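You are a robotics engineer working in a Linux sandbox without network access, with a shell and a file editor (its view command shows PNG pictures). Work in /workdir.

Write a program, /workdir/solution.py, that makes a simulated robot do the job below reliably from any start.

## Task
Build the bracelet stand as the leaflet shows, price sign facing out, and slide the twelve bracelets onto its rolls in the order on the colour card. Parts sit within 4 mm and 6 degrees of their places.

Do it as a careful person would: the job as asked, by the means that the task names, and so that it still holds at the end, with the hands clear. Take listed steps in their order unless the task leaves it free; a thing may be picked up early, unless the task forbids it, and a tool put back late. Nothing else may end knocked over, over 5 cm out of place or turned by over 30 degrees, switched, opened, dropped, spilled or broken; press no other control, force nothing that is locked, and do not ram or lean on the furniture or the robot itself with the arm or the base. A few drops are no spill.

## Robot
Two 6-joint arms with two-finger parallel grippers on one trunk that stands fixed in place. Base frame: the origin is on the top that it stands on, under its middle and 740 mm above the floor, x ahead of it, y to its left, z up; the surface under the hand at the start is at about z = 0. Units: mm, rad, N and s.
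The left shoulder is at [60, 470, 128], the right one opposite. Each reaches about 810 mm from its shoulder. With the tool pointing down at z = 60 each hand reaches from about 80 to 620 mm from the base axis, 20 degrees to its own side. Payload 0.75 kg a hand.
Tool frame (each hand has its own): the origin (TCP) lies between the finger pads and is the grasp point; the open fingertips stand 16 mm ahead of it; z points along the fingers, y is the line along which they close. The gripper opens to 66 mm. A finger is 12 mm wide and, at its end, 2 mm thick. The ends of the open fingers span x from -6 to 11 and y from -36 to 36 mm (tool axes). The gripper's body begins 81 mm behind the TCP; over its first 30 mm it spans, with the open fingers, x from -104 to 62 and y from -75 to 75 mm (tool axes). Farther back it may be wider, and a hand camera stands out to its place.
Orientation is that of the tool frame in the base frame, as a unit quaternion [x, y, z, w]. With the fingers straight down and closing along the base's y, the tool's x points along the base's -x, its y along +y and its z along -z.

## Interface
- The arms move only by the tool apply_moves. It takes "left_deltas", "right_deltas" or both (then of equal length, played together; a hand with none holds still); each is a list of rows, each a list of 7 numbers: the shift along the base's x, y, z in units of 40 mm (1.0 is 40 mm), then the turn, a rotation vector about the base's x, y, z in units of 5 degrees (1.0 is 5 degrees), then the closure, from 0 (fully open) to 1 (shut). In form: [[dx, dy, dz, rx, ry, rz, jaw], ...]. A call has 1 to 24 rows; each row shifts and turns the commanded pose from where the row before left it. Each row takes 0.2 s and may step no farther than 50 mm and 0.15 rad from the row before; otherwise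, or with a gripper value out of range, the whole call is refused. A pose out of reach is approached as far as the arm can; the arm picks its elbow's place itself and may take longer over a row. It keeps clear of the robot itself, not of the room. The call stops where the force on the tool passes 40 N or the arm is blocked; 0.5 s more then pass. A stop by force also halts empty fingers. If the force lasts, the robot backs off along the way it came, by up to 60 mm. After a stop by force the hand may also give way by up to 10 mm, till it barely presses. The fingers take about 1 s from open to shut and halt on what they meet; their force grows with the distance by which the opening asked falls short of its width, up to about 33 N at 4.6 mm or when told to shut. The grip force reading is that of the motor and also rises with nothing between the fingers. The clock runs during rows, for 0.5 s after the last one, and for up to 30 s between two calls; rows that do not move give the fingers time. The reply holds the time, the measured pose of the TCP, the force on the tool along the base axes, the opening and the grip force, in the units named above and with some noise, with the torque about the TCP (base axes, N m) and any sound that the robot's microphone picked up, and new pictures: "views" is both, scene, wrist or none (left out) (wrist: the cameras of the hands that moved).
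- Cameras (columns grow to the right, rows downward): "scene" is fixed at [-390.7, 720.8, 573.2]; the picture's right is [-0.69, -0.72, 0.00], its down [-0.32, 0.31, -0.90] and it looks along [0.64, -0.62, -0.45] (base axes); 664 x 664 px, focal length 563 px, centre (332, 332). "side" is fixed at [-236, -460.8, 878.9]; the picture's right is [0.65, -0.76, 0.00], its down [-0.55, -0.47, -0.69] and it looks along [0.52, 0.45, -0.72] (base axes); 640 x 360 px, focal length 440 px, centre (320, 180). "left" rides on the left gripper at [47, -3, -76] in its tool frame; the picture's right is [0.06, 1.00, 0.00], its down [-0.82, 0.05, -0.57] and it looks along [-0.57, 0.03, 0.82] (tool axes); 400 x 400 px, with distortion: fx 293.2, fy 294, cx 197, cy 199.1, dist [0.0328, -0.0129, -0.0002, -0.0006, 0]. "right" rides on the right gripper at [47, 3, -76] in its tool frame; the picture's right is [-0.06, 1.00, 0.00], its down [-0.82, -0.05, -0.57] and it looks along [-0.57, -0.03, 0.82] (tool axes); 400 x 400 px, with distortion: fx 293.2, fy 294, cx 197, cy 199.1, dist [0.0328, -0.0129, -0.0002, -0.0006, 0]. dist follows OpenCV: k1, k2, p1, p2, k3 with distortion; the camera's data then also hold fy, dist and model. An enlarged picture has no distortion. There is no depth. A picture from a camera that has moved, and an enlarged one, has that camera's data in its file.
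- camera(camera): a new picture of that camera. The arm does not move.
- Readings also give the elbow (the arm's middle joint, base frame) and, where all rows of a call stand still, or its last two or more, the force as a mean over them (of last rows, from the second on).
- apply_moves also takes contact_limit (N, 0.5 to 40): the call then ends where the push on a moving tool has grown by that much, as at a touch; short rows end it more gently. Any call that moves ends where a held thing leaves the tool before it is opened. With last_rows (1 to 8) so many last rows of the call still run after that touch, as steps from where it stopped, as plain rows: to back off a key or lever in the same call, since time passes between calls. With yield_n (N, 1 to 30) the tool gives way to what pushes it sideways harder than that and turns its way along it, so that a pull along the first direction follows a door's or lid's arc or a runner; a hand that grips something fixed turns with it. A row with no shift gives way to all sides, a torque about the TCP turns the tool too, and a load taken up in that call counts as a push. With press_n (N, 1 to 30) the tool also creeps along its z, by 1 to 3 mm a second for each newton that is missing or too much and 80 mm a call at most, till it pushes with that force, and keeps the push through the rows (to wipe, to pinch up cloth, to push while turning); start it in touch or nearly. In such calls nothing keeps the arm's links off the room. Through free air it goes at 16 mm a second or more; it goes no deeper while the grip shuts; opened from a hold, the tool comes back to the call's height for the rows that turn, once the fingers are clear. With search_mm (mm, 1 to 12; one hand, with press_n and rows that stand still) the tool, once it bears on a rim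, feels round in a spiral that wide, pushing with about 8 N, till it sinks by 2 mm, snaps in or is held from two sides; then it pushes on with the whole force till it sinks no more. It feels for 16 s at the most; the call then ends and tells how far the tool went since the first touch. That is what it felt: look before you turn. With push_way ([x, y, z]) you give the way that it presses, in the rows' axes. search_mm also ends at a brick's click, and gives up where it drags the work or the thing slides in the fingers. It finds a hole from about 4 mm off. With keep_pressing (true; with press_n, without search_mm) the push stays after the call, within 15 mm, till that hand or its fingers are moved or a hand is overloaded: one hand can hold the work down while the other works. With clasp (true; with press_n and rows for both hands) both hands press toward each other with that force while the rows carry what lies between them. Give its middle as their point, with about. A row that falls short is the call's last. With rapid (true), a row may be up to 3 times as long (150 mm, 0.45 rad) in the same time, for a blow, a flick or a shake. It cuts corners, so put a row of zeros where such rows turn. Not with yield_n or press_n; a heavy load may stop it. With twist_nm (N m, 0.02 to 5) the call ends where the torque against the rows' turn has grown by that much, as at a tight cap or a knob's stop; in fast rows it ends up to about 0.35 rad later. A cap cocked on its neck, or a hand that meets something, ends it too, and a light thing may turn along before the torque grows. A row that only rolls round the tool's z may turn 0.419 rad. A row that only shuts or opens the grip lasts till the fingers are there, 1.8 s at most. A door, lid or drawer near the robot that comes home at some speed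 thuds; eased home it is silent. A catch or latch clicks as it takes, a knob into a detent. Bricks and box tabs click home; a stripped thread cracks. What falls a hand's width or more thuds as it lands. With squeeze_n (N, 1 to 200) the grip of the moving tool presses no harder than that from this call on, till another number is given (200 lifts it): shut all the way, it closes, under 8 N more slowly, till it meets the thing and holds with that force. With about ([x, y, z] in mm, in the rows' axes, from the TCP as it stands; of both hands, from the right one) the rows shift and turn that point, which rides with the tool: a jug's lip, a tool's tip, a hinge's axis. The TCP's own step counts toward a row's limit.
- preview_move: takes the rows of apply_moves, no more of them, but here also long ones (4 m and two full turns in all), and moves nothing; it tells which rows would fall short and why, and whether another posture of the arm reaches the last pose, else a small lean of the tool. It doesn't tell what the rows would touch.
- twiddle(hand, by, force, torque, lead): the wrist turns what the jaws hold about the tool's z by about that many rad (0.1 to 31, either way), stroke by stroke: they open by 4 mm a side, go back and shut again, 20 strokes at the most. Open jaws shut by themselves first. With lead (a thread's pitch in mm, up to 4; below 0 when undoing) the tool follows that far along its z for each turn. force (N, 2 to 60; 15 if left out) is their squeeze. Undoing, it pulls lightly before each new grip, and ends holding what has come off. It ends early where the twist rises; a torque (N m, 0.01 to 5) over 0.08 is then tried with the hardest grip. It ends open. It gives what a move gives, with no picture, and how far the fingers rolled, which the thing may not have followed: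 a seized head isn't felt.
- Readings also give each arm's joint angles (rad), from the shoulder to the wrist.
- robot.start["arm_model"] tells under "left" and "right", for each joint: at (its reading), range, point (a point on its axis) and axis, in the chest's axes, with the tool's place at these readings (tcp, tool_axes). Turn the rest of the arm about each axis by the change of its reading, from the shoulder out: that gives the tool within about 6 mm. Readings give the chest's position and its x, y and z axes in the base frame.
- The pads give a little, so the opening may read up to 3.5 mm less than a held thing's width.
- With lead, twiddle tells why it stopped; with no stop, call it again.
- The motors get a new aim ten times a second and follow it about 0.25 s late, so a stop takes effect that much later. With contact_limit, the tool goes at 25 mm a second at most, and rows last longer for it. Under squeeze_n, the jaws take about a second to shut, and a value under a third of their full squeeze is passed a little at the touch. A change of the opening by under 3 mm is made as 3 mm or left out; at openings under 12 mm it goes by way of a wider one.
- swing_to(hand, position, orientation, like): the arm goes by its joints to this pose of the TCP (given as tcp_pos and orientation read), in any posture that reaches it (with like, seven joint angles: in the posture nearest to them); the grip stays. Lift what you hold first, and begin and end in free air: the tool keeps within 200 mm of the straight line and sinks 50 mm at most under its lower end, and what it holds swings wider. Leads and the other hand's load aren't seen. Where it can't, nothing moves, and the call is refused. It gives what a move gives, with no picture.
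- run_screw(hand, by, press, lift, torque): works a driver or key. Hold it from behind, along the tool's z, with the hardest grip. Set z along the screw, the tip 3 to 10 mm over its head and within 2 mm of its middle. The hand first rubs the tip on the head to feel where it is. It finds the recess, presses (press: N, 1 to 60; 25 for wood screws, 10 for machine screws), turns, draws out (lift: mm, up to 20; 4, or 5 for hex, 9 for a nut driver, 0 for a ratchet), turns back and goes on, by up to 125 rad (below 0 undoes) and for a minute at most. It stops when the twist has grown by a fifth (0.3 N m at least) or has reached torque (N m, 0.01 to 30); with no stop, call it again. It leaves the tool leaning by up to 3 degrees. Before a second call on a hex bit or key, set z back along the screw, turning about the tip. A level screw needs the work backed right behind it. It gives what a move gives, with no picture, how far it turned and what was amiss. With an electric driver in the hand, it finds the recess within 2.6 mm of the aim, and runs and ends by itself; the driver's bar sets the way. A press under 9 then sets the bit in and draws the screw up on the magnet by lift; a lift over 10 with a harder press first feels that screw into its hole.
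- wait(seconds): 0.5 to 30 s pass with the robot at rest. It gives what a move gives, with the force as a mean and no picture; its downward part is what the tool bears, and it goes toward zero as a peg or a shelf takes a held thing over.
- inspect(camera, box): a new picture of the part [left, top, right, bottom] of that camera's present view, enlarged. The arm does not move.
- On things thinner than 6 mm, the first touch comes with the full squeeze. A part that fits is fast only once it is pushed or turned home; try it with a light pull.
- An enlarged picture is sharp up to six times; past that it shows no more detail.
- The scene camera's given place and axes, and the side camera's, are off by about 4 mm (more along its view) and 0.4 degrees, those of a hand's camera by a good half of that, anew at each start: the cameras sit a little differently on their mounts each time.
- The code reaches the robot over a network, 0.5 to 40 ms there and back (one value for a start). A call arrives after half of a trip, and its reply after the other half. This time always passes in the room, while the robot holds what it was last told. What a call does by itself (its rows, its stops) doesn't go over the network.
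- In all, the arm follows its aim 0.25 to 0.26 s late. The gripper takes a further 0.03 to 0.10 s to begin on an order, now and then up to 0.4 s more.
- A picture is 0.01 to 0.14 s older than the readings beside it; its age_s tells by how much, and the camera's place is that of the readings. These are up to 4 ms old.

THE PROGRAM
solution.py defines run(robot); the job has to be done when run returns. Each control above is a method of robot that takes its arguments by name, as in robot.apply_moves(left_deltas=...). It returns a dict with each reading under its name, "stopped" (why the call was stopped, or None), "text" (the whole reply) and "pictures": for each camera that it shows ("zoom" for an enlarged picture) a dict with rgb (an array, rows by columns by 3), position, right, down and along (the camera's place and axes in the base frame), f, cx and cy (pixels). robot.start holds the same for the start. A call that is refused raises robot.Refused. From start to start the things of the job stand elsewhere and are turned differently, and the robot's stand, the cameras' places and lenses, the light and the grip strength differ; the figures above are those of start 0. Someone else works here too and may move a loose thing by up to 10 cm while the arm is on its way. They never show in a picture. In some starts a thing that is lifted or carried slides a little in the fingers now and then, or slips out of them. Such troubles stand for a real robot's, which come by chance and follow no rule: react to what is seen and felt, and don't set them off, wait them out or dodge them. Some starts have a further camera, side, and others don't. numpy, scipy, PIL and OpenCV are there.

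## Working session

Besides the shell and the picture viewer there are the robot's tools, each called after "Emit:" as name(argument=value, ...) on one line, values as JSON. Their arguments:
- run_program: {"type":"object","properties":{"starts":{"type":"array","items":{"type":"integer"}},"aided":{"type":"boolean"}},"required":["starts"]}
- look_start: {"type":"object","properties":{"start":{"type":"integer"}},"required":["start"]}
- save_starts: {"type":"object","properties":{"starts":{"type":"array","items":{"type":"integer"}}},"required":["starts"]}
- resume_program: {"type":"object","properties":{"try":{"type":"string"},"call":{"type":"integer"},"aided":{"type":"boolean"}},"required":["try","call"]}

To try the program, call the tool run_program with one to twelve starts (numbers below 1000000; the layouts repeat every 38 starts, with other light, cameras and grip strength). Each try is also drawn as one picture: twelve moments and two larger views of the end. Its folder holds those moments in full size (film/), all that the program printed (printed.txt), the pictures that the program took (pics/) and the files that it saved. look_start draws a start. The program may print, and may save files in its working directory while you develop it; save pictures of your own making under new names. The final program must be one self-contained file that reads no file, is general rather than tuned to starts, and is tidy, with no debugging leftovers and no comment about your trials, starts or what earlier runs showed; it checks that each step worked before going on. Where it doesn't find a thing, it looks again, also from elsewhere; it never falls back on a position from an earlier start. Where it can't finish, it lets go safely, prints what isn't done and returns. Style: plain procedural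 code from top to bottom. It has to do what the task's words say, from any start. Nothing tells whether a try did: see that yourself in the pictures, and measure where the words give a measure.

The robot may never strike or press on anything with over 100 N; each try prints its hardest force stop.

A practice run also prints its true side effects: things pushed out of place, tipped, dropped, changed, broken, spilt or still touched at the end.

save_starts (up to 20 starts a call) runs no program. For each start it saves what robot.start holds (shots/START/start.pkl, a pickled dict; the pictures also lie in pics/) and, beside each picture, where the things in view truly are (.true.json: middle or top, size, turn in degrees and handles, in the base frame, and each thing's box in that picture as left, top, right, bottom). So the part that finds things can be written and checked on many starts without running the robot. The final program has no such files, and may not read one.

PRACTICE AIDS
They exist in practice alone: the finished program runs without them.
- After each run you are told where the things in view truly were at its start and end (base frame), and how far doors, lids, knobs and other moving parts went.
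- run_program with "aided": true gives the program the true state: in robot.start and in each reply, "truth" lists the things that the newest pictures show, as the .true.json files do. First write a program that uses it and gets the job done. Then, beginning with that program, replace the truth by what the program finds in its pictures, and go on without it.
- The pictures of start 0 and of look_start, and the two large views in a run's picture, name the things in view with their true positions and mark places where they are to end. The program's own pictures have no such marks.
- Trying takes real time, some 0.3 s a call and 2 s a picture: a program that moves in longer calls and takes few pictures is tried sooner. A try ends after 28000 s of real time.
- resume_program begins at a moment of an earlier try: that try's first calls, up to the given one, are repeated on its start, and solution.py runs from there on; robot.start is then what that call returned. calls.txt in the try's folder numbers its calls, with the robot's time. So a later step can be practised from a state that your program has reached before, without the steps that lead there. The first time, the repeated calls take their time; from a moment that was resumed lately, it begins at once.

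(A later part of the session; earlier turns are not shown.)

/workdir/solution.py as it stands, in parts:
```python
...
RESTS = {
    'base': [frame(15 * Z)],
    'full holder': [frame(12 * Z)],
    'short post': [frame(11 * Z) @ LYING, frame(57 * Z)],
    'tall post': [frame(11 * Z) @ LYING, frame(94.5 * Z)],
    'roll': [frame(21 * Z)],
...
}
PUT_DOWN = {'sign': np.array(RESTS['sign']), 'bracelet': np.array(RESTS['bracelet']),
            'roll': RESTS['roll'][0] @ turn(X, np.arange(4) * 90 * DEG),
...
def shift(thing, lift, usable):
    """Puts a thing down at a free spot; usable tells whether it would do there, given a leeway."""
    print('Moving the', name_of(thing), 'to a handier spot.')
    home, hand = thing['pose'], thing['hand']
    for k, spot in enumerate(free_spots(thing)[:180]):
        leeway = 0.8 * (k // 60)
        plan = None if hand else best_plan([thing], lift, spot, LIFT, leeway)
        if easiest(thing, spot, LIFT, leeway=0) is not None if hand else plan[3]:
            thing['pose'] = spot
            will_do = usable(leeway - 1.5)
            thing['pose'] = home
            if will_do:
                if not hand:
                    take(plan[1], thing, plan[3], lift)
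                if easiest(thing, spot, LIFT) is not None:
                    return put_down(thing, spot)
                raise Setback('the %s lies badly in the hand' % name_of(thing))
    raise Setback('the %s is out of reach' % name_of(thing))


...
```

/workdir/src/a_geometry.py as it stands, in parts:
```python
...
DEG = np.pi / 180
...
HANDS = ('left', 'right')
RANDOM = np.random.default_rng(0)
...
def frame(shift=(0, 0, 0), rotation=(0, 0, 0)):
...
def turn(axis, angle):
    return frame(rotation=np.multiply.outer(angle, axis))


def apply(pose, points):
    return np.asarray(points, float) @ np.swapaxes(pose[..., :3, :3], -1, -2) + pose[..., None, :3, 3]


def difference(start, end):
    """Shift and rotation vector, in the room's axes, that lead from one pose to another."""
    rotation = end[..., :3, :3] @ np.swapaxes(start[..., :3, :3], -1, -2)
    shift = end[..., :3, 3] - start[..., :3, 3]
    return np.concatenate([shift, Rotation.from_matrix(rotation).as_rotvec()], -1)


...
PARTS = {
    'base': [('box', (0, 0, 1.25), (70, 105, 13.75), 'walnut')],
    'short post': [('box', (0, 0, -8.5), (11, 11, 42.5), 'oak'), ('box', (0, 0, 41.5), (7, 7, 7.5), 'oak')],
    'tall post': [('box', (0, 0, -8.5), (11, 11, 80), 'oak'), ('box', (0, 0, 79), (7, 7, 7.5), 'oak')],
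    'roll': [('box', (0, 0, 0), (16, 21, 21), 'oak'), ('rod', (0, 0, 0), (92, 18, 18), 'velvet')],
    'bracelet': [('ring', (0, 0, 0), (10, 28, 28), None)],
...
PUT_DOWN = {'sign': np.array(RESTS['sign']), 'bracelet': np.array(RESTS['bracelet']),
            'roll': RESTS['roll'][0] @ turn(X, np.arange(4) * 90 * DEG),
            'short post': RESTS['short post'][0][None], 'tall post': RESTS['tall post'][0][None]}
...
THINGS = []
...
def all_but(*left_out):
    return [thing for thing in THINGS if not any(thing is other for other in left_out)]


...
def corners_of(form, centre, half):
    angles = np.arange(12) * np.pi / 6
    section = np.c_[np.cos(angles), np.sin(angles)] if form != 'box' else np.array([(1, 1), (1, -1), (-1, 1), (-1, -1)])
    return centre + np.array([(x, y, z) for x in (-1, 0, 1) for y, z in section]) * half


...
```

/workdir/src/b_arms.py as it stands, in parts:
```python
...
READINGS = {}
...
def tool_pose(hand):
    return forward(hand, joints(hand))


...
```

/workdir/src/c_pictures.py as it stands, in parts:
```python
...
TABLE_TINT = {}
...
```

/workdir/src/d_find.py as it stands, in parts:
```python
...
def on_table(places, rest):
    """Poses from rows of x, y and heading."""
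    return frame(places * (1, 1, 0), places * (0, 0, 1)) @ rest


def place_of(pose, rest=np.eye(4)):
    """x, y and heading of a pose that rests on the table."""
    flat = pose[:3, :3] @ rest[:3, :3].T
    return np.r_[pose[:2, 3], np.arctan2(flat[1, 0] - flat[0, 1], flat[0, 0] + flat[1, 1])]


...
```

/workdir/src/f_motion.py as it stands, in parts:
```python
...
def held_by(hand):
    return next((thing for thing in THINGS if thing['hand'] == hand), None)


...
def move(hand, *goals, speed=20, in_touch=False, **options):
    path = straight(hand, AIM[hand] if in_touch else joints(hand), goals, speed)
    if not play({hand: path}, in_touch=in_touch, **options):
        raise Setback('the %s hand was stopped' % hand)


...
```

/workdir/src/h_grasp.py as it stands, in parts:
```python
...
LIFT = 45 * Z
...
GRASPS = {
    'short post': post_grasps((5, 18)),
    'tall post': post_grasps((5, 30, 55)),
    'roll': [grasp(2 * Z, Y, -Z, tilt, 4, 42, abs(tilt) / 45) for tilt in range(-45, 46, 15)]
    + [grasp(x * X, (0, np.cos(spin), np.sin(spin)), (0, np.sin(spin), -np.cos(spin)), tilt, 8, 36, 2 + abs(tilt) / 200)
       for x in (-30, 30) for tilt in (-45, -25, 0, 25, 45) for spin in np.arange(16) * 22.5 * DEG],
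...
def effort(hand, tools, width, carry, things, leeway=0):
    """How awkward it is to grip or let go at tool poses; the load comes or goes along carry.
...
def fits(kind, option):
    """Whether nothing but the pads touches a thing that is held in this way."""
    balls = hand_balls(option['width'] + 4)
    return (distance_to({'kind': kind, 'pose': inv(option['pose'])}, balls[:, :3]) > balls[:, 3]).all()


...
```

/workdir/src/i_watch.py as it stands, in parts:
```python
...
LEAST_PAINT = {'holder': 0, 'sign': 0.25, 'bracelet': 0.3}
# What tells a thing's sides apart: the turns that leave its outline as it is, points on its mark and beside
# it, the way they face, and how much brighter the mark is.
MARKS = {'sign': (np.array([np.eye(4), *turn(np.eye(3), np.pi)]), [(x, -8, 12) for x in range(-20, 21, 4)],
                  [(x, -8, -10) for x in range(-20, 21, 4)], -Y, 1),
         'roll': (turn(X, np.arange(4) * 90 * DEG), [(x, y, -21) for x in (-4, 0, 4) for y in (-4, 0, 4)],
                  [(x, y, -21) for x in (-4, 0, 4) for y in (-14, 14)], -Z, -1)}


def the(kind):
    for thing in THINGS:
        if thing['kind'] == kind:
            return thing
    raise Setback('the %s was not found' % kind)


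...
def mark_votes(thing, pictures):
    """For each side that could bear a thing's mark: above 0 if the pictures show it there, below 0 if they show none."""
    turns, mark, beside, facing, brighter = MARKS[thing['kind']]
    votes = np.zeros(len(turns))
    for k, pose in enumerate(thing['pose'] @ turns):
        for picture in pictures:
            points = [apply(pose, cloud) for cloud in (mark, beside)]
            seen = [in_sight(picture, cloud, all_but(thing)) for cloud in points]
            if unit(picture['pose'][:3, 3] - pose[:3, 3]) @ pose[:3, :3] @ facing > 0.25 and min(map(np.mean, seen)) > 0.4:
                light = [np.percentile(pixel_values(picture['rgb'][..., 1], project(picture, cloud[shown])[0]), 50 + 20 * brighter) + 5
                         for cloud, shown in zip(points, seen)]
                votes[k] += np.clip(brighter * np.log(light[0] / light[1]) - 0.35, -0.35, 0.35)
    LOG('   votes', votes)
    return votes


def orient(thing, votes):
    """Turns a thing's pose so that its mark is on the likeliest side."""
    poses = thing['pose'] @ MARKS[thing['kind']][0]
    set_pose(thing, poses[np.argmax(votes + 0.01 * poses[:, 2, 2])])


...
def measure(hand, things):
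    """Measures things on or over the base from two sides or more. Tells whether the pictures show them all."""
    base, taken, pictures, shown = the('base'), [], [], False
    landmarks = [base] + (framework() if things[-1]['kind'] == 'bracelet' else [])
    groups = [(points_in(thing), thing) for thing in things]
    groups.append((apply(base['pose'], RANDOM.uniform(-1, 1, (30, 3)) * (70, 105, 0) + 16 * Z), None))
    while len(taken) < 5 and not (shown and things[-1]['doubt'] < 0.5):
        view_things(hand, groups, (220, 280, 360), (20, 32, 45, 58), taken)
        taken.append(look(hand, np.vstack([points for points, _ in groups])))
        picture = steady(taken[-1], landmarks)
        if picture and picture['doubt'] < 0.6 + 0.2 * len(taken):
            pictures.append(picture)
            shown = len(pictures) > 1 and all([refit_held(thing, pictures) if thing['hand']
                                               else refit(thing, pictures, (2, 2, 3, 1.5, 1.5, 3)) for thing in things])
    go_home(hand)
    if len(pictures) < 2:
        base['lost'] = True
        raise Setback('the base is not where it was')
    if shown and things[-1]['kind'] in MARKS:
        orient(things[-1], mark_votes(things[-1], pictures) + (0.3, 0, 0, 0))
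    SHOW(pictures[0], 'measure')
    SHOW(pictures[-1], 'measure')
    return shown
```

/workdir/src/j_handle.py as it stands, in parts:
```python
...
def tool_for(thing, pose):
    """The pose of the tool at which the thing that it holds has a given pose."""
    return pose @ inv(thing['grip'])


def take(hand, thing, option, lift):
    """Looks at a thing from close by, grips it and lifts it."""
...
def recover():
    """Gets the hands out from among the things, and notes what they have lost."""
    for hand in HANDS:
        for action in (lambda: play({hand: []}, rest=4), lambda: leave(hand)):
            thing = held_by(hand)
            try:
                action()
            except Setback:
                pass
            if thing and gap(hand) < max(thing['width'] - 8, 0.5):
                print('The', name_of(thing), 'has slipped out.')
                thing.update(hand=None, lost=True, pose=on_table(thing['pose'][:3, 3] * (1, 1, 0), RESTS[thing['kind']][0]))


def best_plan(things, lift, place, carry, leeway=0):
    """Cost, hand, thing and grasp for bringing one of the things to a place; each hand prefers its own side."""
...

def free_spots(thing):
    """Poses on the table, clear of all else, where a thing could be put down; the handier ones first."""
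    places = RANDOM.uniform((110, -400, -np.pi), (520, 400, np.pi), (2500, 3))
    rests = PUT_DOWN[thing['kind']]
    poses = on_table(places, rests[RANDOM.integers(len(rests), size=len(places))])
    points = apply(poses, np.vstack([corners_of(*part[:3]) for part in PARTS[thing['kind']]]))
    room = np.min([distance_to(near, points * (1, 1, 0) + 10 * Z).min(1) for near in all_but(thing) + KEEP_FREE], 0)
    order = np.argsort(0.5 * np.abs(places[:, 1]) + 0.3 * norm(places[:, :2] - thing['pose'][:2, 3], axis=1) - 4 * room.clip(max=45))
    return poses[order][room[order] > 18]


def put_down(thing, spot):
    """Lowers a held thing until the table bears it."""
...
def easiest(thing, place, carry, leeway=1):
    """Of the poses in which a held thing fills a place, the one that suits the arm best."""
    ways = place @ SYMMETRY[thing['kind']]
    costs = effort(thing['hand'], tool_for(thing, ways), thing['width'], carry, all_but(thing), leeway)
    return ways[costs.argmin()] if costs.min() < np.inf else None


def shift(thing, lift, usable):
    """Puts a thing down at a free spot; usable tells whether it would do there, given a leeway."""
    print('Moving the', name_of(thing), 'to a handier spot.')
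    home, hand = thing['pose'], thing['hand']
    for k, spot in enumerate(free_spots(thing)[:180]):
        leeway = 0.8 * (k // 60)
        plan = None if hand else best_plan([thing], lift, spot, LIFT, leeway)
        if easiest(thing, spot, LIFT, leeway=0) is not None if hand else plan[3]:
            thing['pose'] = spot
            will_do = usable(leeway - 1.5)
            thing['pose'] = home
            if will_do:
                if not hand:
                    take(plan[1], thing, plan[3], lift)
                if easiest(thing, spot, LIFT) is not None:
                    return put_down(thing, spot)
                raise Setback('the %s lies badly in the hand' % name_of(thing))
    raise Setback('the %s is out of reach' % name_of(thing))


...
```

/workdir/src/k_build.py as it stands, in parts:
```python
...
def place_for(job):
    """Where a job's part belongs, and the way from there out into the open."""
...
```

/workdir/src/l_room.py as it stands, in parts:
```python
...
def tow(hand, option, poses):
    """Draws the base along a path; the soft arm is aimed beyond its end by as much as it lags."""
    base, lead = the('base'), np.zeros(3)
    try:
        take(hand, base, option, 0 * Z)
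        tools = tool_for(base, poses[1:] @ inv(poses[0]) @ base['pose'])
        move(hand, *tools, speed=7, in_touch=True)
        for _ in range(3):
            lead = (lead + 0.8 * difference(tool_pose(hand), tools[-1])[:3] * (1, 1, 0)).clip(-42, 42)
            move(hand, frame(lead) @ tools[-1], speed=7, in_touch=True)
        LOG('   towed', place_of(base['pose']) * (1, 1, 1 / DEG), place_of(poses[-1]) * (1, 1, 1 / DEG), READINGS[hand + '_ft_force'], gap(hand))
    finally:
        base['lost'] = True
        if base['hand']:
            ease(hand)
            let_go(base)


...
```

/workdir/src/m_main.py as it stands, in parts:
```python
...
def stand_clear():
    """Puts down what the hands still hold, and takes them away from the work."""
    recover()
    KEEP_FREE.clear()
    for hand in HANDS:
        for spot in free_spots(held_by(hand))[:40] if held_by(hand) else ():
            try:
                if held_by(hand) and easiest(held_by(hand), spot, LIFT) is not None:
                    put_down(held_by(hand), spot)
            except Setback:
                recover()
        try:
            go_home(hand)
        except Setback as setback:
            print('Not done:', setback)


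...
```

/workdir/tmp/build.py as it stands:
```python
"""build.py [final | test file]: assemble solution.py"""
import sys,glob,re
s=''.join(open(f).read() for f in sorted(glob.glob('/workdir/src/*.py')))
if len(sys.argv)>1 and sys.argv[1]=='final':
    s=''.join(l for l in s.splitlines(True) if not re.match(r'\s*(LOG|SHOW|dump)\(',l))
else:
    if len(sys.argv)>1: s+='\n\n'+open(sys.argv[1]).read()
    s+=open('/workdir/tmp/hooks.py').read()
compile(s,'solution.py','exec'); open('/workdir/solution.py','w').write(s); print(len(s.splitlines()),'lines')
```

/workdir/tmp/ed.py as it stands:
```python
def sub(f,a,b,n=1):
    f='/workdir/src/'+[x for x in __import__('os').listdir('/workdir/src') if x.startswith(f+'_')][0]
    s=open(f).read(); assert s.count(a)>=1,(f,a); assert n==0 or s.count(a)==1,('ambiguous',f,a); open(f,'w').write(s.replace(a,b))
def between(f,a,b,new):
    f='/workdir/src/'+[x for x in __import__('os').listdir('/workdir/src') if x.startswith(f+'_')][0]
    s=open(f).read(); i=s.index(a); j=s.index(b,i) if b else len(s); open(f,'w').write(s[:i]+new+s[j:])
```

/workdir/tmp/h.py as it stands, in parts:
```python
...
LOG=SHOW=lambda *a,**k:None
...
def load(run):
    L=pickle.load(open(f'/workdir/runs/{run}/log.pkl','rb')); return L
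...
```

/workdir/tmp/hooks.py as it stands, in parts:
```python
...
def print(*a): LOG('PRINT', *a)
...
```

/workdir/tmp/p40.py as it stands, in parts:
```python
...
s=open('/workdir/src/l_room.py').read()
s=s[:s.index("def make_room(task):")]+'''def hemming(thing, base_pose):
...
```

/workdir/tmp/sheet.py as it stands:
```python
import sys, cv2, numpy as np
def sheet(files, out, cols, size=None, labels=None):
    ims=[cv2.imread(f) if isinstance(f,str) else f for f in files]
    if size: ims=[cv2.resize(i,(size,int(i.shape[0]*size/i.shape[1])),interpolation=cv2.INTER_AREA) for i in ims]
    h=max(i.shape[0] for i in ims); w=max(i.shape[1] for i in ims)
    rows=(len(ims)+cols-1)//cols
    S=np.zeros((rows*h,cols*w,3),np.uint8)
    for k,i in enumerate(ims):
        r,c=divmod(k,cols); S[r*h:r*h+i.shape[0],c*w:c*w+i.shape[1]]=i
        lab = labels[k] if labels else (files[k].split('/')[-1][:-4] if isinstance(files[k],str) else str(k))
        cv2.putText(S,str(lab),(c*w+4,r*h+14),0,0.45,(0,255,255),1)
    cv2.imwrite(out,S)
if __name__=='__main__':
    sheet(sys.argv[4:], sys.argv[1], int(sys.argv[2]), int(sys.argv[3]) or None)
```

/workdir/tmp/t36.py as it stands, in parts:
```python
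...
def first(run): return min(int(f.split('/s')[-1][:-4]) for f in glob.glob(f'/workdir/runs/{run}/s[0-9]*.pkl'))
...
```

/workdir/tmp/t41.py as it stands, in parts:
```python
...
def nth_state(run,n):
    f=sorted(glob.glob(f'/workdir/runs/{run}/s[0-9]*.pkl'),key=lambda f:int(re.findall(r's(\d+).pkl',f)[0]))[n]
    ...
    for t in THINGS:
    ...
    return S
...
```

```bash
cd /workdir/tmp; cat > /tmp/e.py <<'E'
from ed import *
between('i', "# What tells a thing's sides apart", "def the(kind)", '''# What tells a thing's sides apart: the turns that leave its outline as it is, points on its mark and beside
# it, the way they face, and the logarithm of their ratio of brightness from which on the mark counts as seen.
MARKS = {'sign': (np.array([np.eye(4), *turn(np.eye(3), np.pi)]),
                  [(x, -8, z) for x in range(-24, 25, 4) for z in range(3, 20, 3)],
                  [(x, -8, -z) for x in range(-24, 25, 4) for z in range(6, 20, 3)], -Y, 0.52),
         'roll': (turn(X, np.arange(4) * 90 * DEG), [(x, y, -21) for x in (-4, 0, 4) for y in (-4, 0, 4)],
                  [(x, y, -21) for x in (-4, 0, 4) for y in (-14, 14)], -Z, -0.35)}


''')
sub('i', "turns, mark, beside, facing, brighter = MARKS", "turns, mark, beside, facing, contrast = MARKS")
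sub('i', "[0]), 50 + 20 * brighter) + 5", "[0]), 30) + 5")
sub('i', "np.clip(brighter * np.log(light[0] / light[1]) - 0.35, -0.35, 0.35)", "np.clip(np.log(light[0] / light[1]) / contrast - 1, -1, 1)")
sub('i', "np.argmax(votes + 0.01 * poses[:, 2, 2])", "np.argmax(votes + 0.03 * poses[:, 2, 2])")
sub('i', "mark_votes(things[-1], pictures) + (0.3, 0, 0, 0)", "mark_votes(things[-1], pictures) + (0.85, 0, 0, 0)")
sub('l', """    base, lead = the('base'), np.zeros(3)
    try:
        take(hand, base, option, 0 * Z)
        tools = tool_for(base, poses[1:] @ inv(poses[0]) @ base['pose'])
        move(hand, *tools, speed=7, in_touch=True)
        for _ in range(3):
            lead = (lead + 0.8 * difference(tool_pose(hand), tools[-1])[:3] * (1, 1, 0)).clip(-42, 42)
            move(hand, frame(lead) @ tools[-1], speed=7, in_touch=True)
""", """    base, lead = the('base'), np.zeros(3)
    try:
        take(hand, base, option, 0 * Z)
        tools = tool_for(base, poses[1:] @ inv(poses[0]) @ base['pose'])
        for tool in [*tools, tools[-1], tools[-1]]:
            move(hand, frame(lead) @ tool, speed=7, in_touch=True)
            LOG('   towing', difference(tool_pose(hand), tool)[:3], lead, READINGS[hand + '_ft_force'])
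            lead += 0.7 * difference(tool_pose(hand), tool)[:3] * (1, 1, 0)
            lead /= max(norm(lead) / 50, 1)
""")
sub('l', "the soft arm is aimed beyond its end by as much as it lags.", "the soft arm is aimed ahead by as much as it lags.")
sub('j', '''def free_spots(thing):
    """Poses on the table, clear of all else, where a thing could be put down; the handier ones first."""
    places = RANDOM.uniform((110, -400, -np.pi), (520, 400, np.pi), (2500, 3))
    rests = PUT_DOWN[thing['kind']]
    poses = on_table(places, rests[RANDOM.integers(len(rests), size=len(places))])
    points = apply(poses, np.vstack([corners_of(*part[:3]) for part in PARTS[thing['kind']]]))
''', '''def free_spots(thing, rests):
    """Poses on the table, clear of all else, where a thing could be put down; the handier ones first."""
    places = RANDOM.uniform((110, -400, -np.pi), (520, 400, np.pi), (2500, 3))
    poses = on_table(places, rests[RANDOM.integers(len(rests), size=len(places))])
    points = apply(poses, np.vstack([corners_of(*part[:3]) for part in PARTS[thing['kind']]]))
    poses[:, 2, 3] -= points[..., 2].min(1).clip(min=0)
''')
sub('j', "enumerate(free_spots(thing)[:180])", "enumerate(free_spots(thing, PUT_DOWN[thing['kind']])[:180])")
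sub('m', """        for spot in free_spots(held_by(hand))[:40] if held_by(hand) else ():
            try:
                if held_by(hand) and easiest(held_by(hand), spot, LIFT) is not None:
                    put_down(held_by(hand), spot)
            except Setback:
                recover()
""", """        thing = held_by(hand)
        for rests in (PUT_DOWN[thing['kind']], [frame(-thing['pose'][:3, 3] * (1, 1, 0)) @ thing['pose']]) if thing else ():
            for spot in free_spots(thing, np.array(rests))[:60]:
                try:
                    if thing['hand'] and easiest(thing, spot, LIFT) is not None:
                        put_down(thing, spot)
                except Setback:
                    recover()
""")
sub('m', '"""Puts down what the hands still hold, and takes them away from the work."""', '"""Puts down what the hands still hold, if need be just as it hangs in them, and takes them away from the work."""')
E
PYTHONPATH=. python3 /tmp/e.py; cd ..; python3 tmp/build.py; grep -n "def on_table" -A8 src/*.py | head -14; cd tmp; cat > t53.py <<'E'
from h import *
M=pickle.load(open('marks.pkl','rb'))
V=[]
for i,m in enumerate(M):
    t=m['thing']
    if t['kind']!='sign' or abs(t['pose'][2,2])<0.8: continue
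    p=dict(m['pic'],rgb=m['pic']['rgb'].astype(np.float32),paints={}); THINGS[:]=m['others']+[t]; TABLE_TINT.update(m['tint'])
    v=mark_votes(t,[p]); up=(t['pose']@MARKS['sign'][0])[:,2,2]>0
    V+=[(u,x) for u,x in zip(up,v) if x]
V=np.array(V,float)
for u in (0,1): print(np.histogram(V[V[:,0]==u,1],np.arange(-1,1.1,.2))[0])
E
python3 t53.py
```

```text
2117 lines
src/d_find.py:47:def on_table(places, rest):
src/d_find.py-48-    """Poses from rows of x, y and heading."""
src/d_find.py-49-    return frame(places * (1, 1, 0), places * (0, 0, 1)) @ rest
src/d_find.py-50-
src/d_find.py-51-
src/d_find.py-52-def place_of(pose, rest=np.eye(4)):
src/d_find.py-53-    """x, y and heading of a pose that rests on the table."""
src/d_find.py-54-    flat = pose[:3, :3] @ rest[:3, :3].T
src/d_find.py-55-    return np.r_[pose[:2, 3], np.arctan2(flat[1, 0] - flat[0, 1], flat[0, 0] + flat[1, 1])]
[189   1   1   0   0   0   0   0   0   0]
[62 28  4  1  0  1  0  0  2  5]
```

```bash
cd /workdir/tmp; cat > t54.py <<'E'
from t41 import *
import time
for run in sys.argv[1:]:
    fs=sorted(glob.glob(f'/workdir/runs/{run}/s[0-9]*.pkl'),key=lambda f:int(re.findall(r's(\d+).pkl',f)[0]))
    S=nth_state(run,min(17,len(fs)-1)); s=the('sign'); job=S['JOBS'][-1]; place,carry=place_for(job)
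    print(run,(place_of(the('base')['pose'])*(1,1,1/DEG)).round(),'sign',(place_of(s['pose'])*(1,1,1/DEG)).round(),s['fitted'])
    for name,poses in (('take',s['pose'][None]),('put',place[None])):
        for lee in (0,1):
            out=[]
            for hand in HANDS:
                c=np.array([effort(hand,poses@o['pose'],o['width'],LIFT,all_but(s),lee)[0] if fits('sign',o) else np.inf for o in GRASPS['sign']])
                out.append('%s wide %d thin %d best %.1f'%(hand,(c[:26]<99).sum(),(c[26:]<99).sum(),c.min()))
            print('   ',name,lee,out)
E
python3 t54.py 038_start137 038_start118 038_start116 038_start119 038_start131 037_start21
```

```text
038_start137 [322. -27. 160.] sign [557. -86. 116.] False
    take 0 ['left wide 0 thin 0 best inf', 'right wide 2 thin 0 best 1.1']
    take 1 ['left wide 0 thin 1 best 4.9', 'right wide 4 thin 0 best 1.1']
    put 0 ['left wide 9 thin 0 best 0.6', 'right wide 0 thin 0 best inf']
    put 1 ['left wide 10 thin 0 best 0.6', 'right wide 0 thin 0 best inf']
038_start118 [300. -42.  57.] sign [428. 367.   2.] False
    take 0 ['left wide 24 thin 9 best 0.2', 'right wide 0 thin 0 best inf']
    take 1 ['left wide 24 thin 11 best 0.2', 'right wide 0 thin 0 best inf']
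    put 0 ['left wide 0 thin 0 best inf', 'right wide 10 thin 0 best 0.6']
    put 1 ['left wide 0 thin 0 best inf', 'right wide 10 thin 0 best 0.6']
038_start116 [339. -17. 138.] sign [485.  99.  64.] False
    take 0 ['left wide 9 thin 9 best 0.2', 'right wide 0 thin 0 best inf']
    take 1 ['left wide 11 thin 9 best 0.2', 'right wide 0 thin 0 best inf']
    put 0 ['left wide 10 thin 0 best 1.0', 'right wide 0 thin 0 best inf']
    put 1 ['left wide 10 thin 0 best 1.0', 'right wide 0 thin 0 best inf']
038_start119 [184.  79.  79.] sign [ 487.  468. -170.] False
    take 0 ['left wide 0 thin 2 best 2.1', 'right wide 0 thin 0 best inf']
    take 1 ['left wide 0 thin 4 best 2.1', 'right wide 0 thin 0 best inf']
    put 0 ['left wide 5 thin 0 best 1.0', 'right wide 0 thin 0 best inf']
    put 1 ['left wide 7 thin 0 best 1.0', 'right wide 0 thin 0 best inf']
038_start131 [359. -79.  37.] sign [ 378.  183. -174.] False
    take 0 ['left wide 0 thin 4 best 0.5', 'right wide 0 thin 0 best inf']
    take 1 ['left wide 0 thin 4 best 0.5', 'right wide 0 thin 0 best inf']
    put 0 ['left wide 0 thin 0 best inf', 'right wide 10 thin 0 best 0.6']
    put 1 ['left wide 0 thin 0 best inf', 'right wide 10 thin 0 best 0.6']
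037_start21 [281.  -6.  42.] sign [338. -68.  42.] True
    take 0 ['left wide 0 thin 0 best inf', 'right wide 10 thin 0 best 0.6']
    take 1 ['left wide 0 thin 0 best inf', 'right wide 10 thin 0 best 0.6']
    put 0 ['left wide 0 thin 0 best inf', 'right wide 10 thin 0 best 0.6']
    put 1 ['left wide 0 thin 0 best inf', 'right wide 10 thin 0 best 0.6']
```

```bash
cd /workdir/tmp; cat > t55.py <<'E'
from t41 import *
import time
for run in sys.argv[1:]:
    S=nth_state(run,17); s=the('sign'); job=S['JOBS'][-1]; place,carry=place_for(job); home=s['pose']
    if run.endswith(('118','131')): pass
    spots=free_spots(s,PUT_DOWN['sign']); t=time.time(); ok=[]
    for k,spot in enumerate(spots[:300]):
        s['pose']=spot; u=best_plan([s],LIFT,place,carry,-1.5)[3] is not None; u2=best_plan([s],LIFT,place,carry,0)[3] is not None; s['pose']=home
        p=best_plan([s],LIFT,spot,LIFT,0)[3] is not None if u2 else False
        ok.append((spot[2,2]>.9,abs(spot[2,1])>.9,u,u2,p))
    ok=np.array(ok); print(run,len(spots),'time',round(time.time()-t))
    for n,m in(('up',ok[:,0]),('flat',ok[:,1]),('side',~ok[:,0]&~ok[:,1])):
        o=ok[m]; print('  ',n,len(o),'usable',o[:,2].sum(),o[:,3].sum(),'both',(o[:,2]&o[:,4]).sum(),(o[:,3]&o[:,4]).sum())
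    print('   at',np.flatnonzero(ok[:,3]&ok[:,4]))
E
python3 t55.py 038_start137 038_start118 & python3 t55.py  038_start119 038_start131 > /tmp/o2; wait; cat /tmp/o2
```

```text
038_start137 1135 time 54
   up 95 usable 22 29 both 1 2
   flat 86 usable 0 0 both 0 0
   side 119 usable 0 0 both 0 0
   at [262 298]
038_start118 1274 time 55
   up 106 usable 3 7 both 3 7
   flat 68 usable 0 0 both 0 0
   side 126 usable 0 0 both 0 0
   at [ 59 213 226 227 236 254 273]
038_start119 1460 time 57
   up 93 usable 59 62 both 21 21
   flat 96 usable 0 0 both 0 0
   side 111 usable 0 0 both 0 0
   at [ 18  20  22  35  38  53  61  76  82 118 134 149 168 201 230 233 244 249 255 270 276]
038_start131 1313 time 67
   up 104 usable 33 37 both 3 5
   flat 76 usable 0 0 both 0 0
   side 120 usable 0 0 both 0 0
   at [ 37  60  73  90 114]
```

```bash
cd /workdir/tmp; cat > /tmp/e.py <<'E'
from ed import *
sub('a', "PUT_DOWN = {'sign': np.array(RESTS['sign']), 'bracelet'", "PUT_DOWN = {'sign': RESTS['sign'][0][None], 'bracelet'")
sub('j', "[:180]):\n        leeway = 0.8 * (k // 60)", "[:400]):\n        leeway = 0.8 * min(k // 60, 2)")
E
PYTHONPATH=. python3 /tmp/e.py; cd ..; python3 tmp/build.py; python3 -m pyflakes solution.py 2>&1 | head
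```

```text
2117 lines
python3.13: No module named pyflakes
```

Emit:
run_program(starts=[154,175,170,152,156,169,157,159])

```text
start 154: the program ran to its end; ended at 1760 s after 797 calls; force stops 0; side effects: none; picture: runs/039_start154/film.png
truly, at the start (base frame, mm): weighted stand base middle [419.0, -16.0, 15.0], turned 177.0 degrees; short oak post middle [399.0, 148.0, 57.0], turned -73.0 degrees; velvet roll middle [375.0, -318.0, 21.0], turned -89.0 degrees; studded bracelet middle [381.0, 294.0, 10.0], turned 28.0 degrees; studded bracelet middle [318.0, 445.0, 10.0], turned 122.0 degrees; studded bracelet middle [236.0, 62.0, 10.0], turned -139.0 degrees; studded bracelet middle [256.0, -430.0, 10.0], turned -99.0 degrees; studded bracelet middle [145.0, -237.0, 10.0], turned 176.0 degrees; studded bracelet middle [354.0, -194.0, 10.0], turned 27.0 degrees; tall oak post middle [380.0, 209.0, 95.0], turned -73.0 degrees; velvet roll middle [459.0, -307.0, 21.0], turned 105.0 degrees; studded bracelet middle [499.0, 281.0, 10.0], turned 144.0 degrees; studded bracelet middle [536.0, 367.0, 10.0], turned -37.0 degrees; studded bracelet middle [87.0, 271.0, 10.0], turned -85.0 degrees; studded bracelet middle [142.0, -319.0, 10.0], turned 81.0 degrees; studded bracelet middle [223.0, -49.0, 10.0], turned 100.0 degrees
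truly, at the end (base frame, mm): weighted stand base middle [349.0, -8.0, 15.0], turned 146.0 degrees; short oak post middle [369.0, 21.0, 61.0], turned 147.0 degrees; velvet roll middle [369.0, 21.0, 116.0], turned -33.0 degrees; studded bracelet middle [272.0, -35.0, 184.0], turned 147.0 degrees; studded bracelet middle [253.0, -22.0, 184.0], turned 147.0 degrees; studded bracelet middle [289.0, -46.0, 184.0], turned 147.0 degrees; studded bracelet middle [373.0, -101.0, 184.0], turned -34.0 degrees; studded bracelet middle [337.0, -78.0, 184.0], turned -34.0 degrees; studded bracelet middle [354.0, -89.0, 184.0], turned -33.0 degrees; tall oak post middle [313.0, -62.0, 99.0], turned -34.0 degrees; velvet roll middle [313.0, -62.0, 191.0], turned -33.0 degrees; studded bracelet middle [346.0, 36.0, 109.0], turned 147.0 degrees; studded bracelet middle [308.0, 61.0, 109.0], turned 147.0 degrees; studded bracelet middle [328.0, 48.0, 109.0], turned 147.0 degrees; studded bracelet middle [391.0, 7.0, 109.0], turned -32.0 degrees; studded bracelet middle [428.0, -18.0, 109.0], turned 148.0 degrees

start 175: the program ran to its end; ended at 2205 s after 978 calls; force stops 0; side effects: none; picture: runs/039_start175/film.png
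truly, at the start (base frame, mm): weighted stand base middle [330.0, -45.0, 15.0], turned 173.0 degrees; short oak post middle [429.0, 190.0, 57.0], turned -94.0 degrees; velvet roll middle [339.0, -271.0, 21.0], turned -99.0 degrees; studded bracelet middle [514.0, 343.0, 10.0], turned 23.0 degrees; studded bracelet middle [479.0, 98.0, 10.0], turned 172.0 degrees; studded bracelet middle [383.0, 115.0, 10.0], turned -30.0 degrees; studded bracelet middle [198.0, -402.0, 28.0], turned -127.0 degrees; studded bracelet middle [240.0, -345.0, 32.0], turned -90.0 degrees; studded bracelet middle [370.0, -472.0, 10.0], turned 87.0 degrees; tall oak post middle [434.0, 254.0, 95.0], turned -94.0 degrees; velvet roll middle [421.0, -304.0, 21.0], turned -97.0 degrees; studded bracelet middle [332.0, 205.0, 10.0], turned 64.0 degrees; studded bracelet middle [309.0, 375.0, 10.0], turned -111.0 degrees; studded bracelet middle [95.0, -42.0, 10.0], turned 0.0 degrees; studded bracelet middle [129.0, -321.0, 10.0], turned -61.0 degrees; studded bracelet middle [149.0, -152.0, 10.0], turned -120.0 degrees
truly, at the end (base frame, mm): weighted stand base middle [330.0, -45.0, 15.0], turned 173.0 degrees; short oak post middle [334.0, -10.0, 61.0], turned 173.0 degrees; velvet roll middle [334.0, -10.0, 116.0], turned -7.0 degrees; studded bracelet middle [272.0, -103.0, 184.0], turned 172.0 degrees; studded bracelet middle [251.0, -100.0, 184.0], turned 173.0 degrees; studded bracelet middle [294.0, -105.0, 184.0], turned 173.0 degrees; studded bracelet middle [306.0, -7.0, 109.0], turned -7.0 degrees; studded bracelet middle [284.0, -4.0, 109.0], turned -7.0 degrees; studded bracelet middle [371.0, -115.0, 184.0], turned 173.0 degrees; tall oak post middle [322.0, -109.0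, 99.0], turned -97.0 degrees; velvet roll middle [322.0, -109.0, 191.0], turned -7.0 degrees; studded bracelet middle [392.0, -118.0, 184.0], turned -7.0 degrees; studded bracelet middle [264.0, -2.0, 109.0], turned 172.0 degrees; studded bracelet middle [350.0, -112.0, 184.0], turned 173.0 degrees; studded bracelet middle [363.0, -14.0, 109.0], turned 172.0 degrees; studded bracelet middle [408.0, -19.0, 109.0], turned -7.0 degrees

start 170: the program ran to its end; ended at 2173 s after 943 calls; force stops 0; side effects: none; picture: runs/039_start170/film.png
truly, at the start (base frame, mm): weighted stand base middle [594.0, -16.0, 15.0], turned 92.0 degrees; short oak post middle [535.0, 164.0, 57.0], turned -74.0 degrees; velvet roll middle [395.0, -250.0, 21.0], turned -90.0 degrees; studded bracelet middle [397.0, 74.0, 10.0], turned 14.0 degrees; studded bracelet middle [178.0, 183.0, 10.0], turned 88.0 degrees; studded bracelet middle [432.0, 191.0, 10.0], turned -46.0 degrees; studded bracelet middle [356.0, -48.0, 10.0], turned 12.0 degrees; studded bracelet middle [445.0, -405.0, 10.0], turned 122.0 degrees; studded bracelet middle [153.0, -223.0, 10.0], turned -108.0 degrees; tall oak post middle [517.0, 226.0, 95.0], turned -74.0 degrees; velvet roll middle [470.0, -250.0, 21.0], turned -90.0 degrees; studded bracelet middle [235.0, 72.0, 10.0], turned 115.0 degrees; studded bracelet middle [432.0, 355.0, 10.0], turned 50.0 degrees; studded bracelet middle [209.0, 391.0, 10.0], turned -17.0 degrees; studded bracelet middle [348.0, -437.0, 10.0], turned 56.0 degrees; studded bracelet middle [179.0, -316.0, 10.0], turned -137.0 degrees
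truly, at the end (base frame, mm): weighted stand base middle [249.0, 57.0, 15.0], turned 88.0 degrees; short oak post middle [284.0, 56.0, 61.0], turned -92.0 degrees; velvet roll middle [284.0, 56.0, 116.0], turned -93.0 degrees; studded bracelet middle [186.0, 110.0, 184.0], turned 87.0 degrees; studded bracelet middle [187.0, 132.0, 184.0], turned 89.0 degrees; studded bracelet middle [186.0, 89.0, 184.0], turned 89.0 degrees; studded bracelet middle [182.0, -11.0, 184.0], turned -92.0 degrees; studded bracelet middle [183.0, 31.0, 184.0], turned -89.0 degrees; studded bracelet middle [183.0, 10.0, 184.0], turned -91.0 degrees; tall oak post middle [184.0, 59.0, 99.0], turned 178.0 degrees; velvet roll middle [185.0, 59.0, 191.0], turned -92.0 degrees; studded bracelet middle [285.0, 85.0, 109.0], turned 87.0 degrees; studded bracelet middle [287.0, 127.0, 109.0], turned 87.0 degrees; studded bracelet middle [286.0, 105.0, 109.0], turned 87.0 degrees; studded bracelet middle [283.0, 26.0, 109.0], turned -93.0 degrees; studded bracelet middle [281.0, -16.0, 109.0], turned -93.0 degrees

start 152: the program ran to its end; ended at 2270 s after 916 calls; force stops 0; side effects: none; picture: runs/039_start152/film.png
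truly, at the start (base frame, mm): weighted stand base middle [547.0, 102.0, 15.0], turned 96.0 degrees; short oak post middle [443.0, 362.0, 57.0], turned -71.0 degrees; velvet roll middle [395.0, -150.0, 21.0], turned -90.0 degrees; studded bracelet middle [540.0, 421.0, 10.0], turned -75.0 degrees; studded bracelet middle [104.0, 121.0, 10.0], turned -16.0 degrees; studded bracelet middle [362.0, 84.0, 10.0], turned -116.0 degrees; studded bracelet middle [153.0, 4.0, 10.0], turned 39.0 degrees; studded bracelet middle [396.0, -26.0, 10.0], turned 106.0 degrees; studded bracelet middle [142.0, -96.0, 10.0], turned -134.0 degrees; tall oak post middle [421.0, 422.0, 95.0], turned -71.0 degrees; velvet roll middle [477.0, -220.0, 21.0], turned -102.0 degrees; studded bracelet middle [284.0, 483.0, 10.0], turned 23.0 degrees; studded bracelet middle [341.0, 188.0, 10.0], turned 167.0 degrees; studded bracelet middle [255.0, 398.0, 10.0], turned -154.0 degrees; studded bracelet middle [382.0, -313.0, 10.0], turned -17.0 degrees; studded bracelet middle [254.0, -341.0, 10.0], turned 165.0 degrees
truly, at the end (base frame, mm): weighted stand base middle [358.0, 106.0, 15.0], turned 130.0 degrees; short oak post middle [385.0, 128.0, 61.0], turned 40.0 degrees; velvet roll middle [385.0, 128.0, 116.0], turned -50.0 degrees; studded bracelet middle [276.0, 102.0, 184.0], turned 130.0 degrees; studded bracelet middle [263.0, 118.0, 184.0], turned 130.0 degrees; studded bracelet middle [290.0, 86.0, 184.0], turned -50.0 degrees; studded bracelet middle [355.0, 9.0, 184.0], turned -49.0 degrees; studded bracelet middle [326.0, 42.0, 184.0], turned -50.0 degrees; studded bracelet middle [341.0, 24.0, 184.0], turned -50.0 degrees; tall oak post middle [308.0, 64.0, 99.0],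 turned -140.0 degrees; velvet roll middle [308.0, 64.0, 191.0], turned -50.0 degrees; studded bracelet middle [367.0, 150.0, 109.0], turned 130.0 degrees; studded bracelet middle [339.0, 183.0, 109.0], turned 129.0 degrees; studded bracelet middle [353.0, 166.0, 109.0], turned 131.0 degrees; studded bracelet middle [402.0, 107.0, 109.0], turned -51.0 degrees; studded bracelet middle [430.0, 74.0, 109.0], turned -50.0 degrees

start 156: the program ran to its end; ended at 1668 s after 739 calls; force stops 0; side effects: none; picture: runs/039_start156/film.png
truly, at the start (base frame, mm): weighted stand base middle [386.0, -53.0, 15.0], turned 89.0 degrees; short oak post middle [542.0, 213.0, 57.0], turned -70.0 degrees; velvet roll middle [398.0, -238.0, 21.0], turned -92.0 degrees; studded bracelet middle [442.0, 291.0, 10.0], turned 84.0 degrees; studded bracelet middle [440.0, 183.0, 10.0], turned 178.0 degrees; studded bracelet middle [171.0, 296.0, 10.0], turned 26.0 degrees; studded bracelet middle [138.0, -248.0, 10.0], turned -134.0 degrees; studded bracelet middle [396.0, -413.0, 10.0], turned 98.0 degrees; studded bracelet middle [304.0, -200.0, 32.0], turned -82.0 degrees; tall oak post middle [521.0, 274.0, 95.0], turned -70.0 degrees; velvet roll middle [473.0, -252.0, 21.0], turned -92.0 degrees; studded bracelet middle [315.0, 96.0, 10.0], turned -73.0 degrees; studded bracelet middle [109.0, 88.0, 10.0], turned 131.0 degrees; studded bracelet middle [310.0, 458.0, 10.0], turned -28.0 degrees; studded bracelet middle [221.0, -411.0, 10.0], turned -133.0 degrees; studded bracelet middle [493.0, 88.0, 10.0], turned -60.0 degrees
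truly, at the end (base frame, mm): weighted stand base middle [287.0, -34.0, 15.0], turned 62.0 degrees; short oak post middle [318.0, -50.0, 61.0], turned -118.0 degrees; velvet roll middle [318.0, -51.0, 116.0], turned 62.0 degrees; studded bracelet middle [253.0, 41.0, 184.0], turned 62.0 degrees; studded bracelet middle [264.0, 61.0, 184.0], turned 62.0 degrees; studded bracelet middle [244.0, 24.0, 184.0], turned 62.0 degrees; studded bracelet middle [196.0, -65.0, 184.0], turned -119.0 degrees; studded bracelet middle [217.0, -27.0, 184.0], turned -118.0 degrees; studded bracelet middle [207.0, -45.0, 184.0], turned -119.0 degrees; tall oak post middle [230.0, -3.0, 99.0], turned 152.0 degrees; velvet roll middle [230.0, -3.0, 191.0], turned -118.0 degrees; studded bracelet middle [331.0, -26.0, 109.0], turned 62.0 degrees; studded bracelet middle [352.0, 13.0, 109.0], turned 60.0 degrees; studded bracelet middle [342.0, -6.0, 109.0], turned 61.0 degrees; studded bracelet middle [305.0, -75.0, 109.0], turned -118.0 degrees; studded bracelet middle [284.0, -115.0, 109.0], turned -118.0 degrees

start 169: the program ran to its end; ended at 1942 s after 848 calls; force stops 0; side effects: none; picture: runs/039_start169/film.png
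truly, at the start (base frame, mm): weighted stand base middle [389.0, -83.0, 15.0], turned 23.0 degrees; short oak post middle [462.0, 101.0, 57.0], turned -90.0 degrees; velvet roll middle [403.0, -335.0, 21.0], turned -94.0 degrees; studded bracelet middle [479.0, 272.0, 10.0], turned -21.0 degrees; studded bracelet middle [98.0, 210.0, 28.0], turned -113.0 degrees; studded bracelet middle [564.0, 42.0, 10.0], turned -165.0 degrees; studded bracelet middle [313.0, -350.0, 32.0], turned -89.0 degrees; studded bracelet middle [349.0, -535.0, 10.0], turned -13.0 degrees; studded bracelet middle [554.0, -66.0, 10.0], turned -118.0 degrees; tall oak post middle [463.0, 165.0, 95.0], turned -90.0 degrees; velvet roll middle [468.0, -343.0, 21.0], turned -89.0 degrees; studded bracelet middle [395.0, 280.0, 10.0], turned -81.0 degrees; studded bracelet middle [356.0, 368.0, 10.0], turned -157.0 degrees; studded bracelet middle [187.0, -66.0, 10.0], turned -116.0 degrees; studded bracelet middle [118.0, -288.0, 10.0], turned -110.0 degrees; studded bracelet middle [212.0, -221.0, 10.0], turned -152.0 degrees
truly, at the end (base frame, mm): weighted stand base middle [362.0, -63.0, 15.0], turned 39.0 degrees; short oak post middle [384.0, -90.0, 61.0], turned -141.0 degrees; velvet roll middle [384.0, -90.0, 116.0], turned -141.0 degrees; studded bracelet middle [358.0, 20.0, 184.0], turned 41.0 degrees; studded bracelet middle [375.0, 34.0, 184.0], turned 41.0 degrees; studded bracelet middle [342.0, 6.0, 184.0], turned 41.0 degrees; studded bracelet middle [406.0, -72.0, 109.0], turned -140.0 degrees; studded bracelet middle [423.0, -58.0, 109.0], turned -141.0 degrees; studded bracelet middle [282.0, -45.0, 184.0], turned -140.0 degrees; tall oak post middle [320.0, -13.0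, 99.0], turned -140.0 degrees; velvet roll middle [320.0, -13.0, 191.0], turned -140.0 degrees; studded bracelet middle [265.0, -60.0, 184.0], turned 40.0 degrees; studded bracelet middle [440.0, -44.0, 109.0], turned 39.0 degrees; studded bracelet middle [299.0, -31.0, 184.0], turned -140.0 degrees; studded bracelet middle [363.0, -107.0, 109.0], turned -141.0 degrees; studded bracelet middle [329.0, -135.0, 109.0], turned -141.0 degrees

start 157: the program ran to its end; ended at 1800 s after 788 calls; force stops 0; side effects: none; picture: runs/039_start157/film.png
truly, at the start (base frame, mm): weighted stand base middle [193.0, 103.0, 15.0], turned 61.0 degrees; short oak post middle [521.0, 314.0, 57.0], turned -109.0 degrees; velvet roll middle [395.0, -150.0, 21.0], turned -90.0 degrees; studded bracelet middle [397.0, 424.0, 10.0], turned 70.0 degrees; studded bracelet middle [510.0, 166.0, 10.0], turned 123.0 degrees; studded bracelet middle [406.0, 312.0, 10.0], turned 64.0 degrees; studded bracelet middle [349.0, -128.0, 28.0], turned 177.0 degrees; studded bracelet middle [532.0, 71.0, 10.0], turned -106.0 degrees; studded bracelet middle [178.0, -211.0, 10.0], turned 15.0 degrees; tall oak post middle [541.0, 375.0, 95.0], turned -109.0 degrees; velvet roll middle [481.0, -168.0, 21.0], turned -72.0 degrees; studded bracelet middle [92.0, 295.0, 10.0], turned 164.0 degrees; studded bracelet middle [335.0, 522.0, 10.0], turned -151.0 degrees; studded bracelet middle [383.0, 115.0, 10.0], turned 179.0 degrees; studded bracelet middle [282.0, -319.0, 10.0], turned -22.0 degrees; studded bracelet middle [391.0, 33.0, 10.0], turned 131.0 degrees
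truly, at the end (base frame, mm): weighted stand base middle [176.0, 79.0, 15.0], turned 78.0 degrees; short oak post middle [210.0, 72.0, 61.0], turned 169.0 degrees; velvet roll middle [112.0, 92.0, 191.0], turned -101.0 degrees; studded bracelet middle [121.0, 141.0, 184.0], turned 79.0 degrees; studded bracelet middle [125.0, 164.0, 184.0], turned 80.0 degrees; studded bracelet middle [117.0, 121.0, 184.0], turned 79.0 degrees; studded bracelet middle [98.0, 20.0, 184.0], turned -100.0 degrees; studded bracelet middle [107.0, 64.0, 184.0], turned -101.0 degrees; studded bracelet middle [103.0, 44.0, 184.0], turned -100.0 degrees; tall oak post middle [112.0, 92.0, 99.0], turned 169.0 degrees; velvet roll middle [210.0, 72.0, 116.0], turned -102.0 degrees; studded bracelet middle [216.0, 100.0, 109.0], turned 79.0 degrees; studded bracelet middle [224.0, 142.0, 109.0], turned 78.0 degrees; studded bracelet middle [220.0, 121.0, 109.0], turned 77.0 degrees; studded bracelet middle [203.0, 45.0, 109.0], turned -100.0 degrees; studded bracelet middle [195.0, 3.0, 109.0], turned -101.0 degrees

start 159: the program ran to its end; ended at 1596 s after 708 calls; force stops 0; side effects: none; picture: runs/039_start159/film.png
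truly, at the start (base frame, mm): weighted stand base middle [371.0, -71.0, 15.0], turned -93.0 degrees; short oak post middle [531.0, 85.0, 57.0], turned -65.0 degrees; velvet roll middle [395.0, -350.0, 21.0], turned -90.0 degrees; studded bracelet middle [399.0, 224.0, 10.0], turned -168.0 degrees; studded bracelet middle [134.0, 119.0, 10.0], turned -63.0 degrees; studded bracelet middle [385.0, 142.0, 10.0], turned 44.0 degrees; studded bracelet middle [460.0, -261.0, 10.0], turned -1.0 degrees; studded bracelet middle [345.0, -505.0, 10.0], turned -179.0 degrees; studded bracelet middle [72.0, -329.0, 10.0], turned -78.0 degrees; tall oak post middle [503.0, 142.0, 95.0], turned -65.0 degrees; velvet roll middle [457.0, -416.0, 21.0], turned 92.0 degrees; studded bracelet middle [170.0, 305.0, 10.0], turned -169.0 degrees; studded bracelet middle [424.0, 60.0, 10.0], turned -113.0 degrees; studded bracelet middle [556.0, -35.0, 10.0], turned 83.0 degrees; studded bracelet middle [250.0, -551.0, 10.0], turned 164.0 degrees; studded bracelet middle [101.0, -187.0, 10.0], turned -60.0 degrees
truly, at the end (base frame, mm): weighted stand base middle [371.0, -71.0, 15.0], turned -93.0 degrees; short oak post middle [336.0, -68.0, 61.0], turned 176.0 degrees; velvet roll middle [337.0, -69.0, 116.0], turned -93.0 degrees; studded bracelet middle [341.0, 3.0, 109.0], turned 87.0 degrees; studded bracelet middle [431.0, -145.0, 184.0], turned -93.0 degrees; studded bracelet middle [338.0, -42.0, 109.0], turned 87.0 degrees; studded bracelet middle [335.0, -97.0, 109.0], turned -93.0 degrees; studded bracelet middle [334.0, -117.0, 109.0], turned -93.0 degrees; studded bracelet middle [332.0, -140.0, 109.0], turned -95.0 degrees; tall oak post middle [436.0, -74.0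, 99.0], turned 176.0 degrees; velvet roll middle [436.0, -75.0, 191.0], turned -94.0 degrees; studded bracelet middle [441.0, -3.0, 184.0], turned 87.0 degrees; studded bracelet middle [439.0, -24.0, 184.0], turned 86.0 degrees; studded bracelet middle [438.0, -47.0, 184.0], turned -94.0 degrees; studded bracelet middle [434.0, -102.0, 184.0], turned -94.0 degrees; studded bracelet middle [433.0, -125.0, 184.0], turned -94.0 degrees
```

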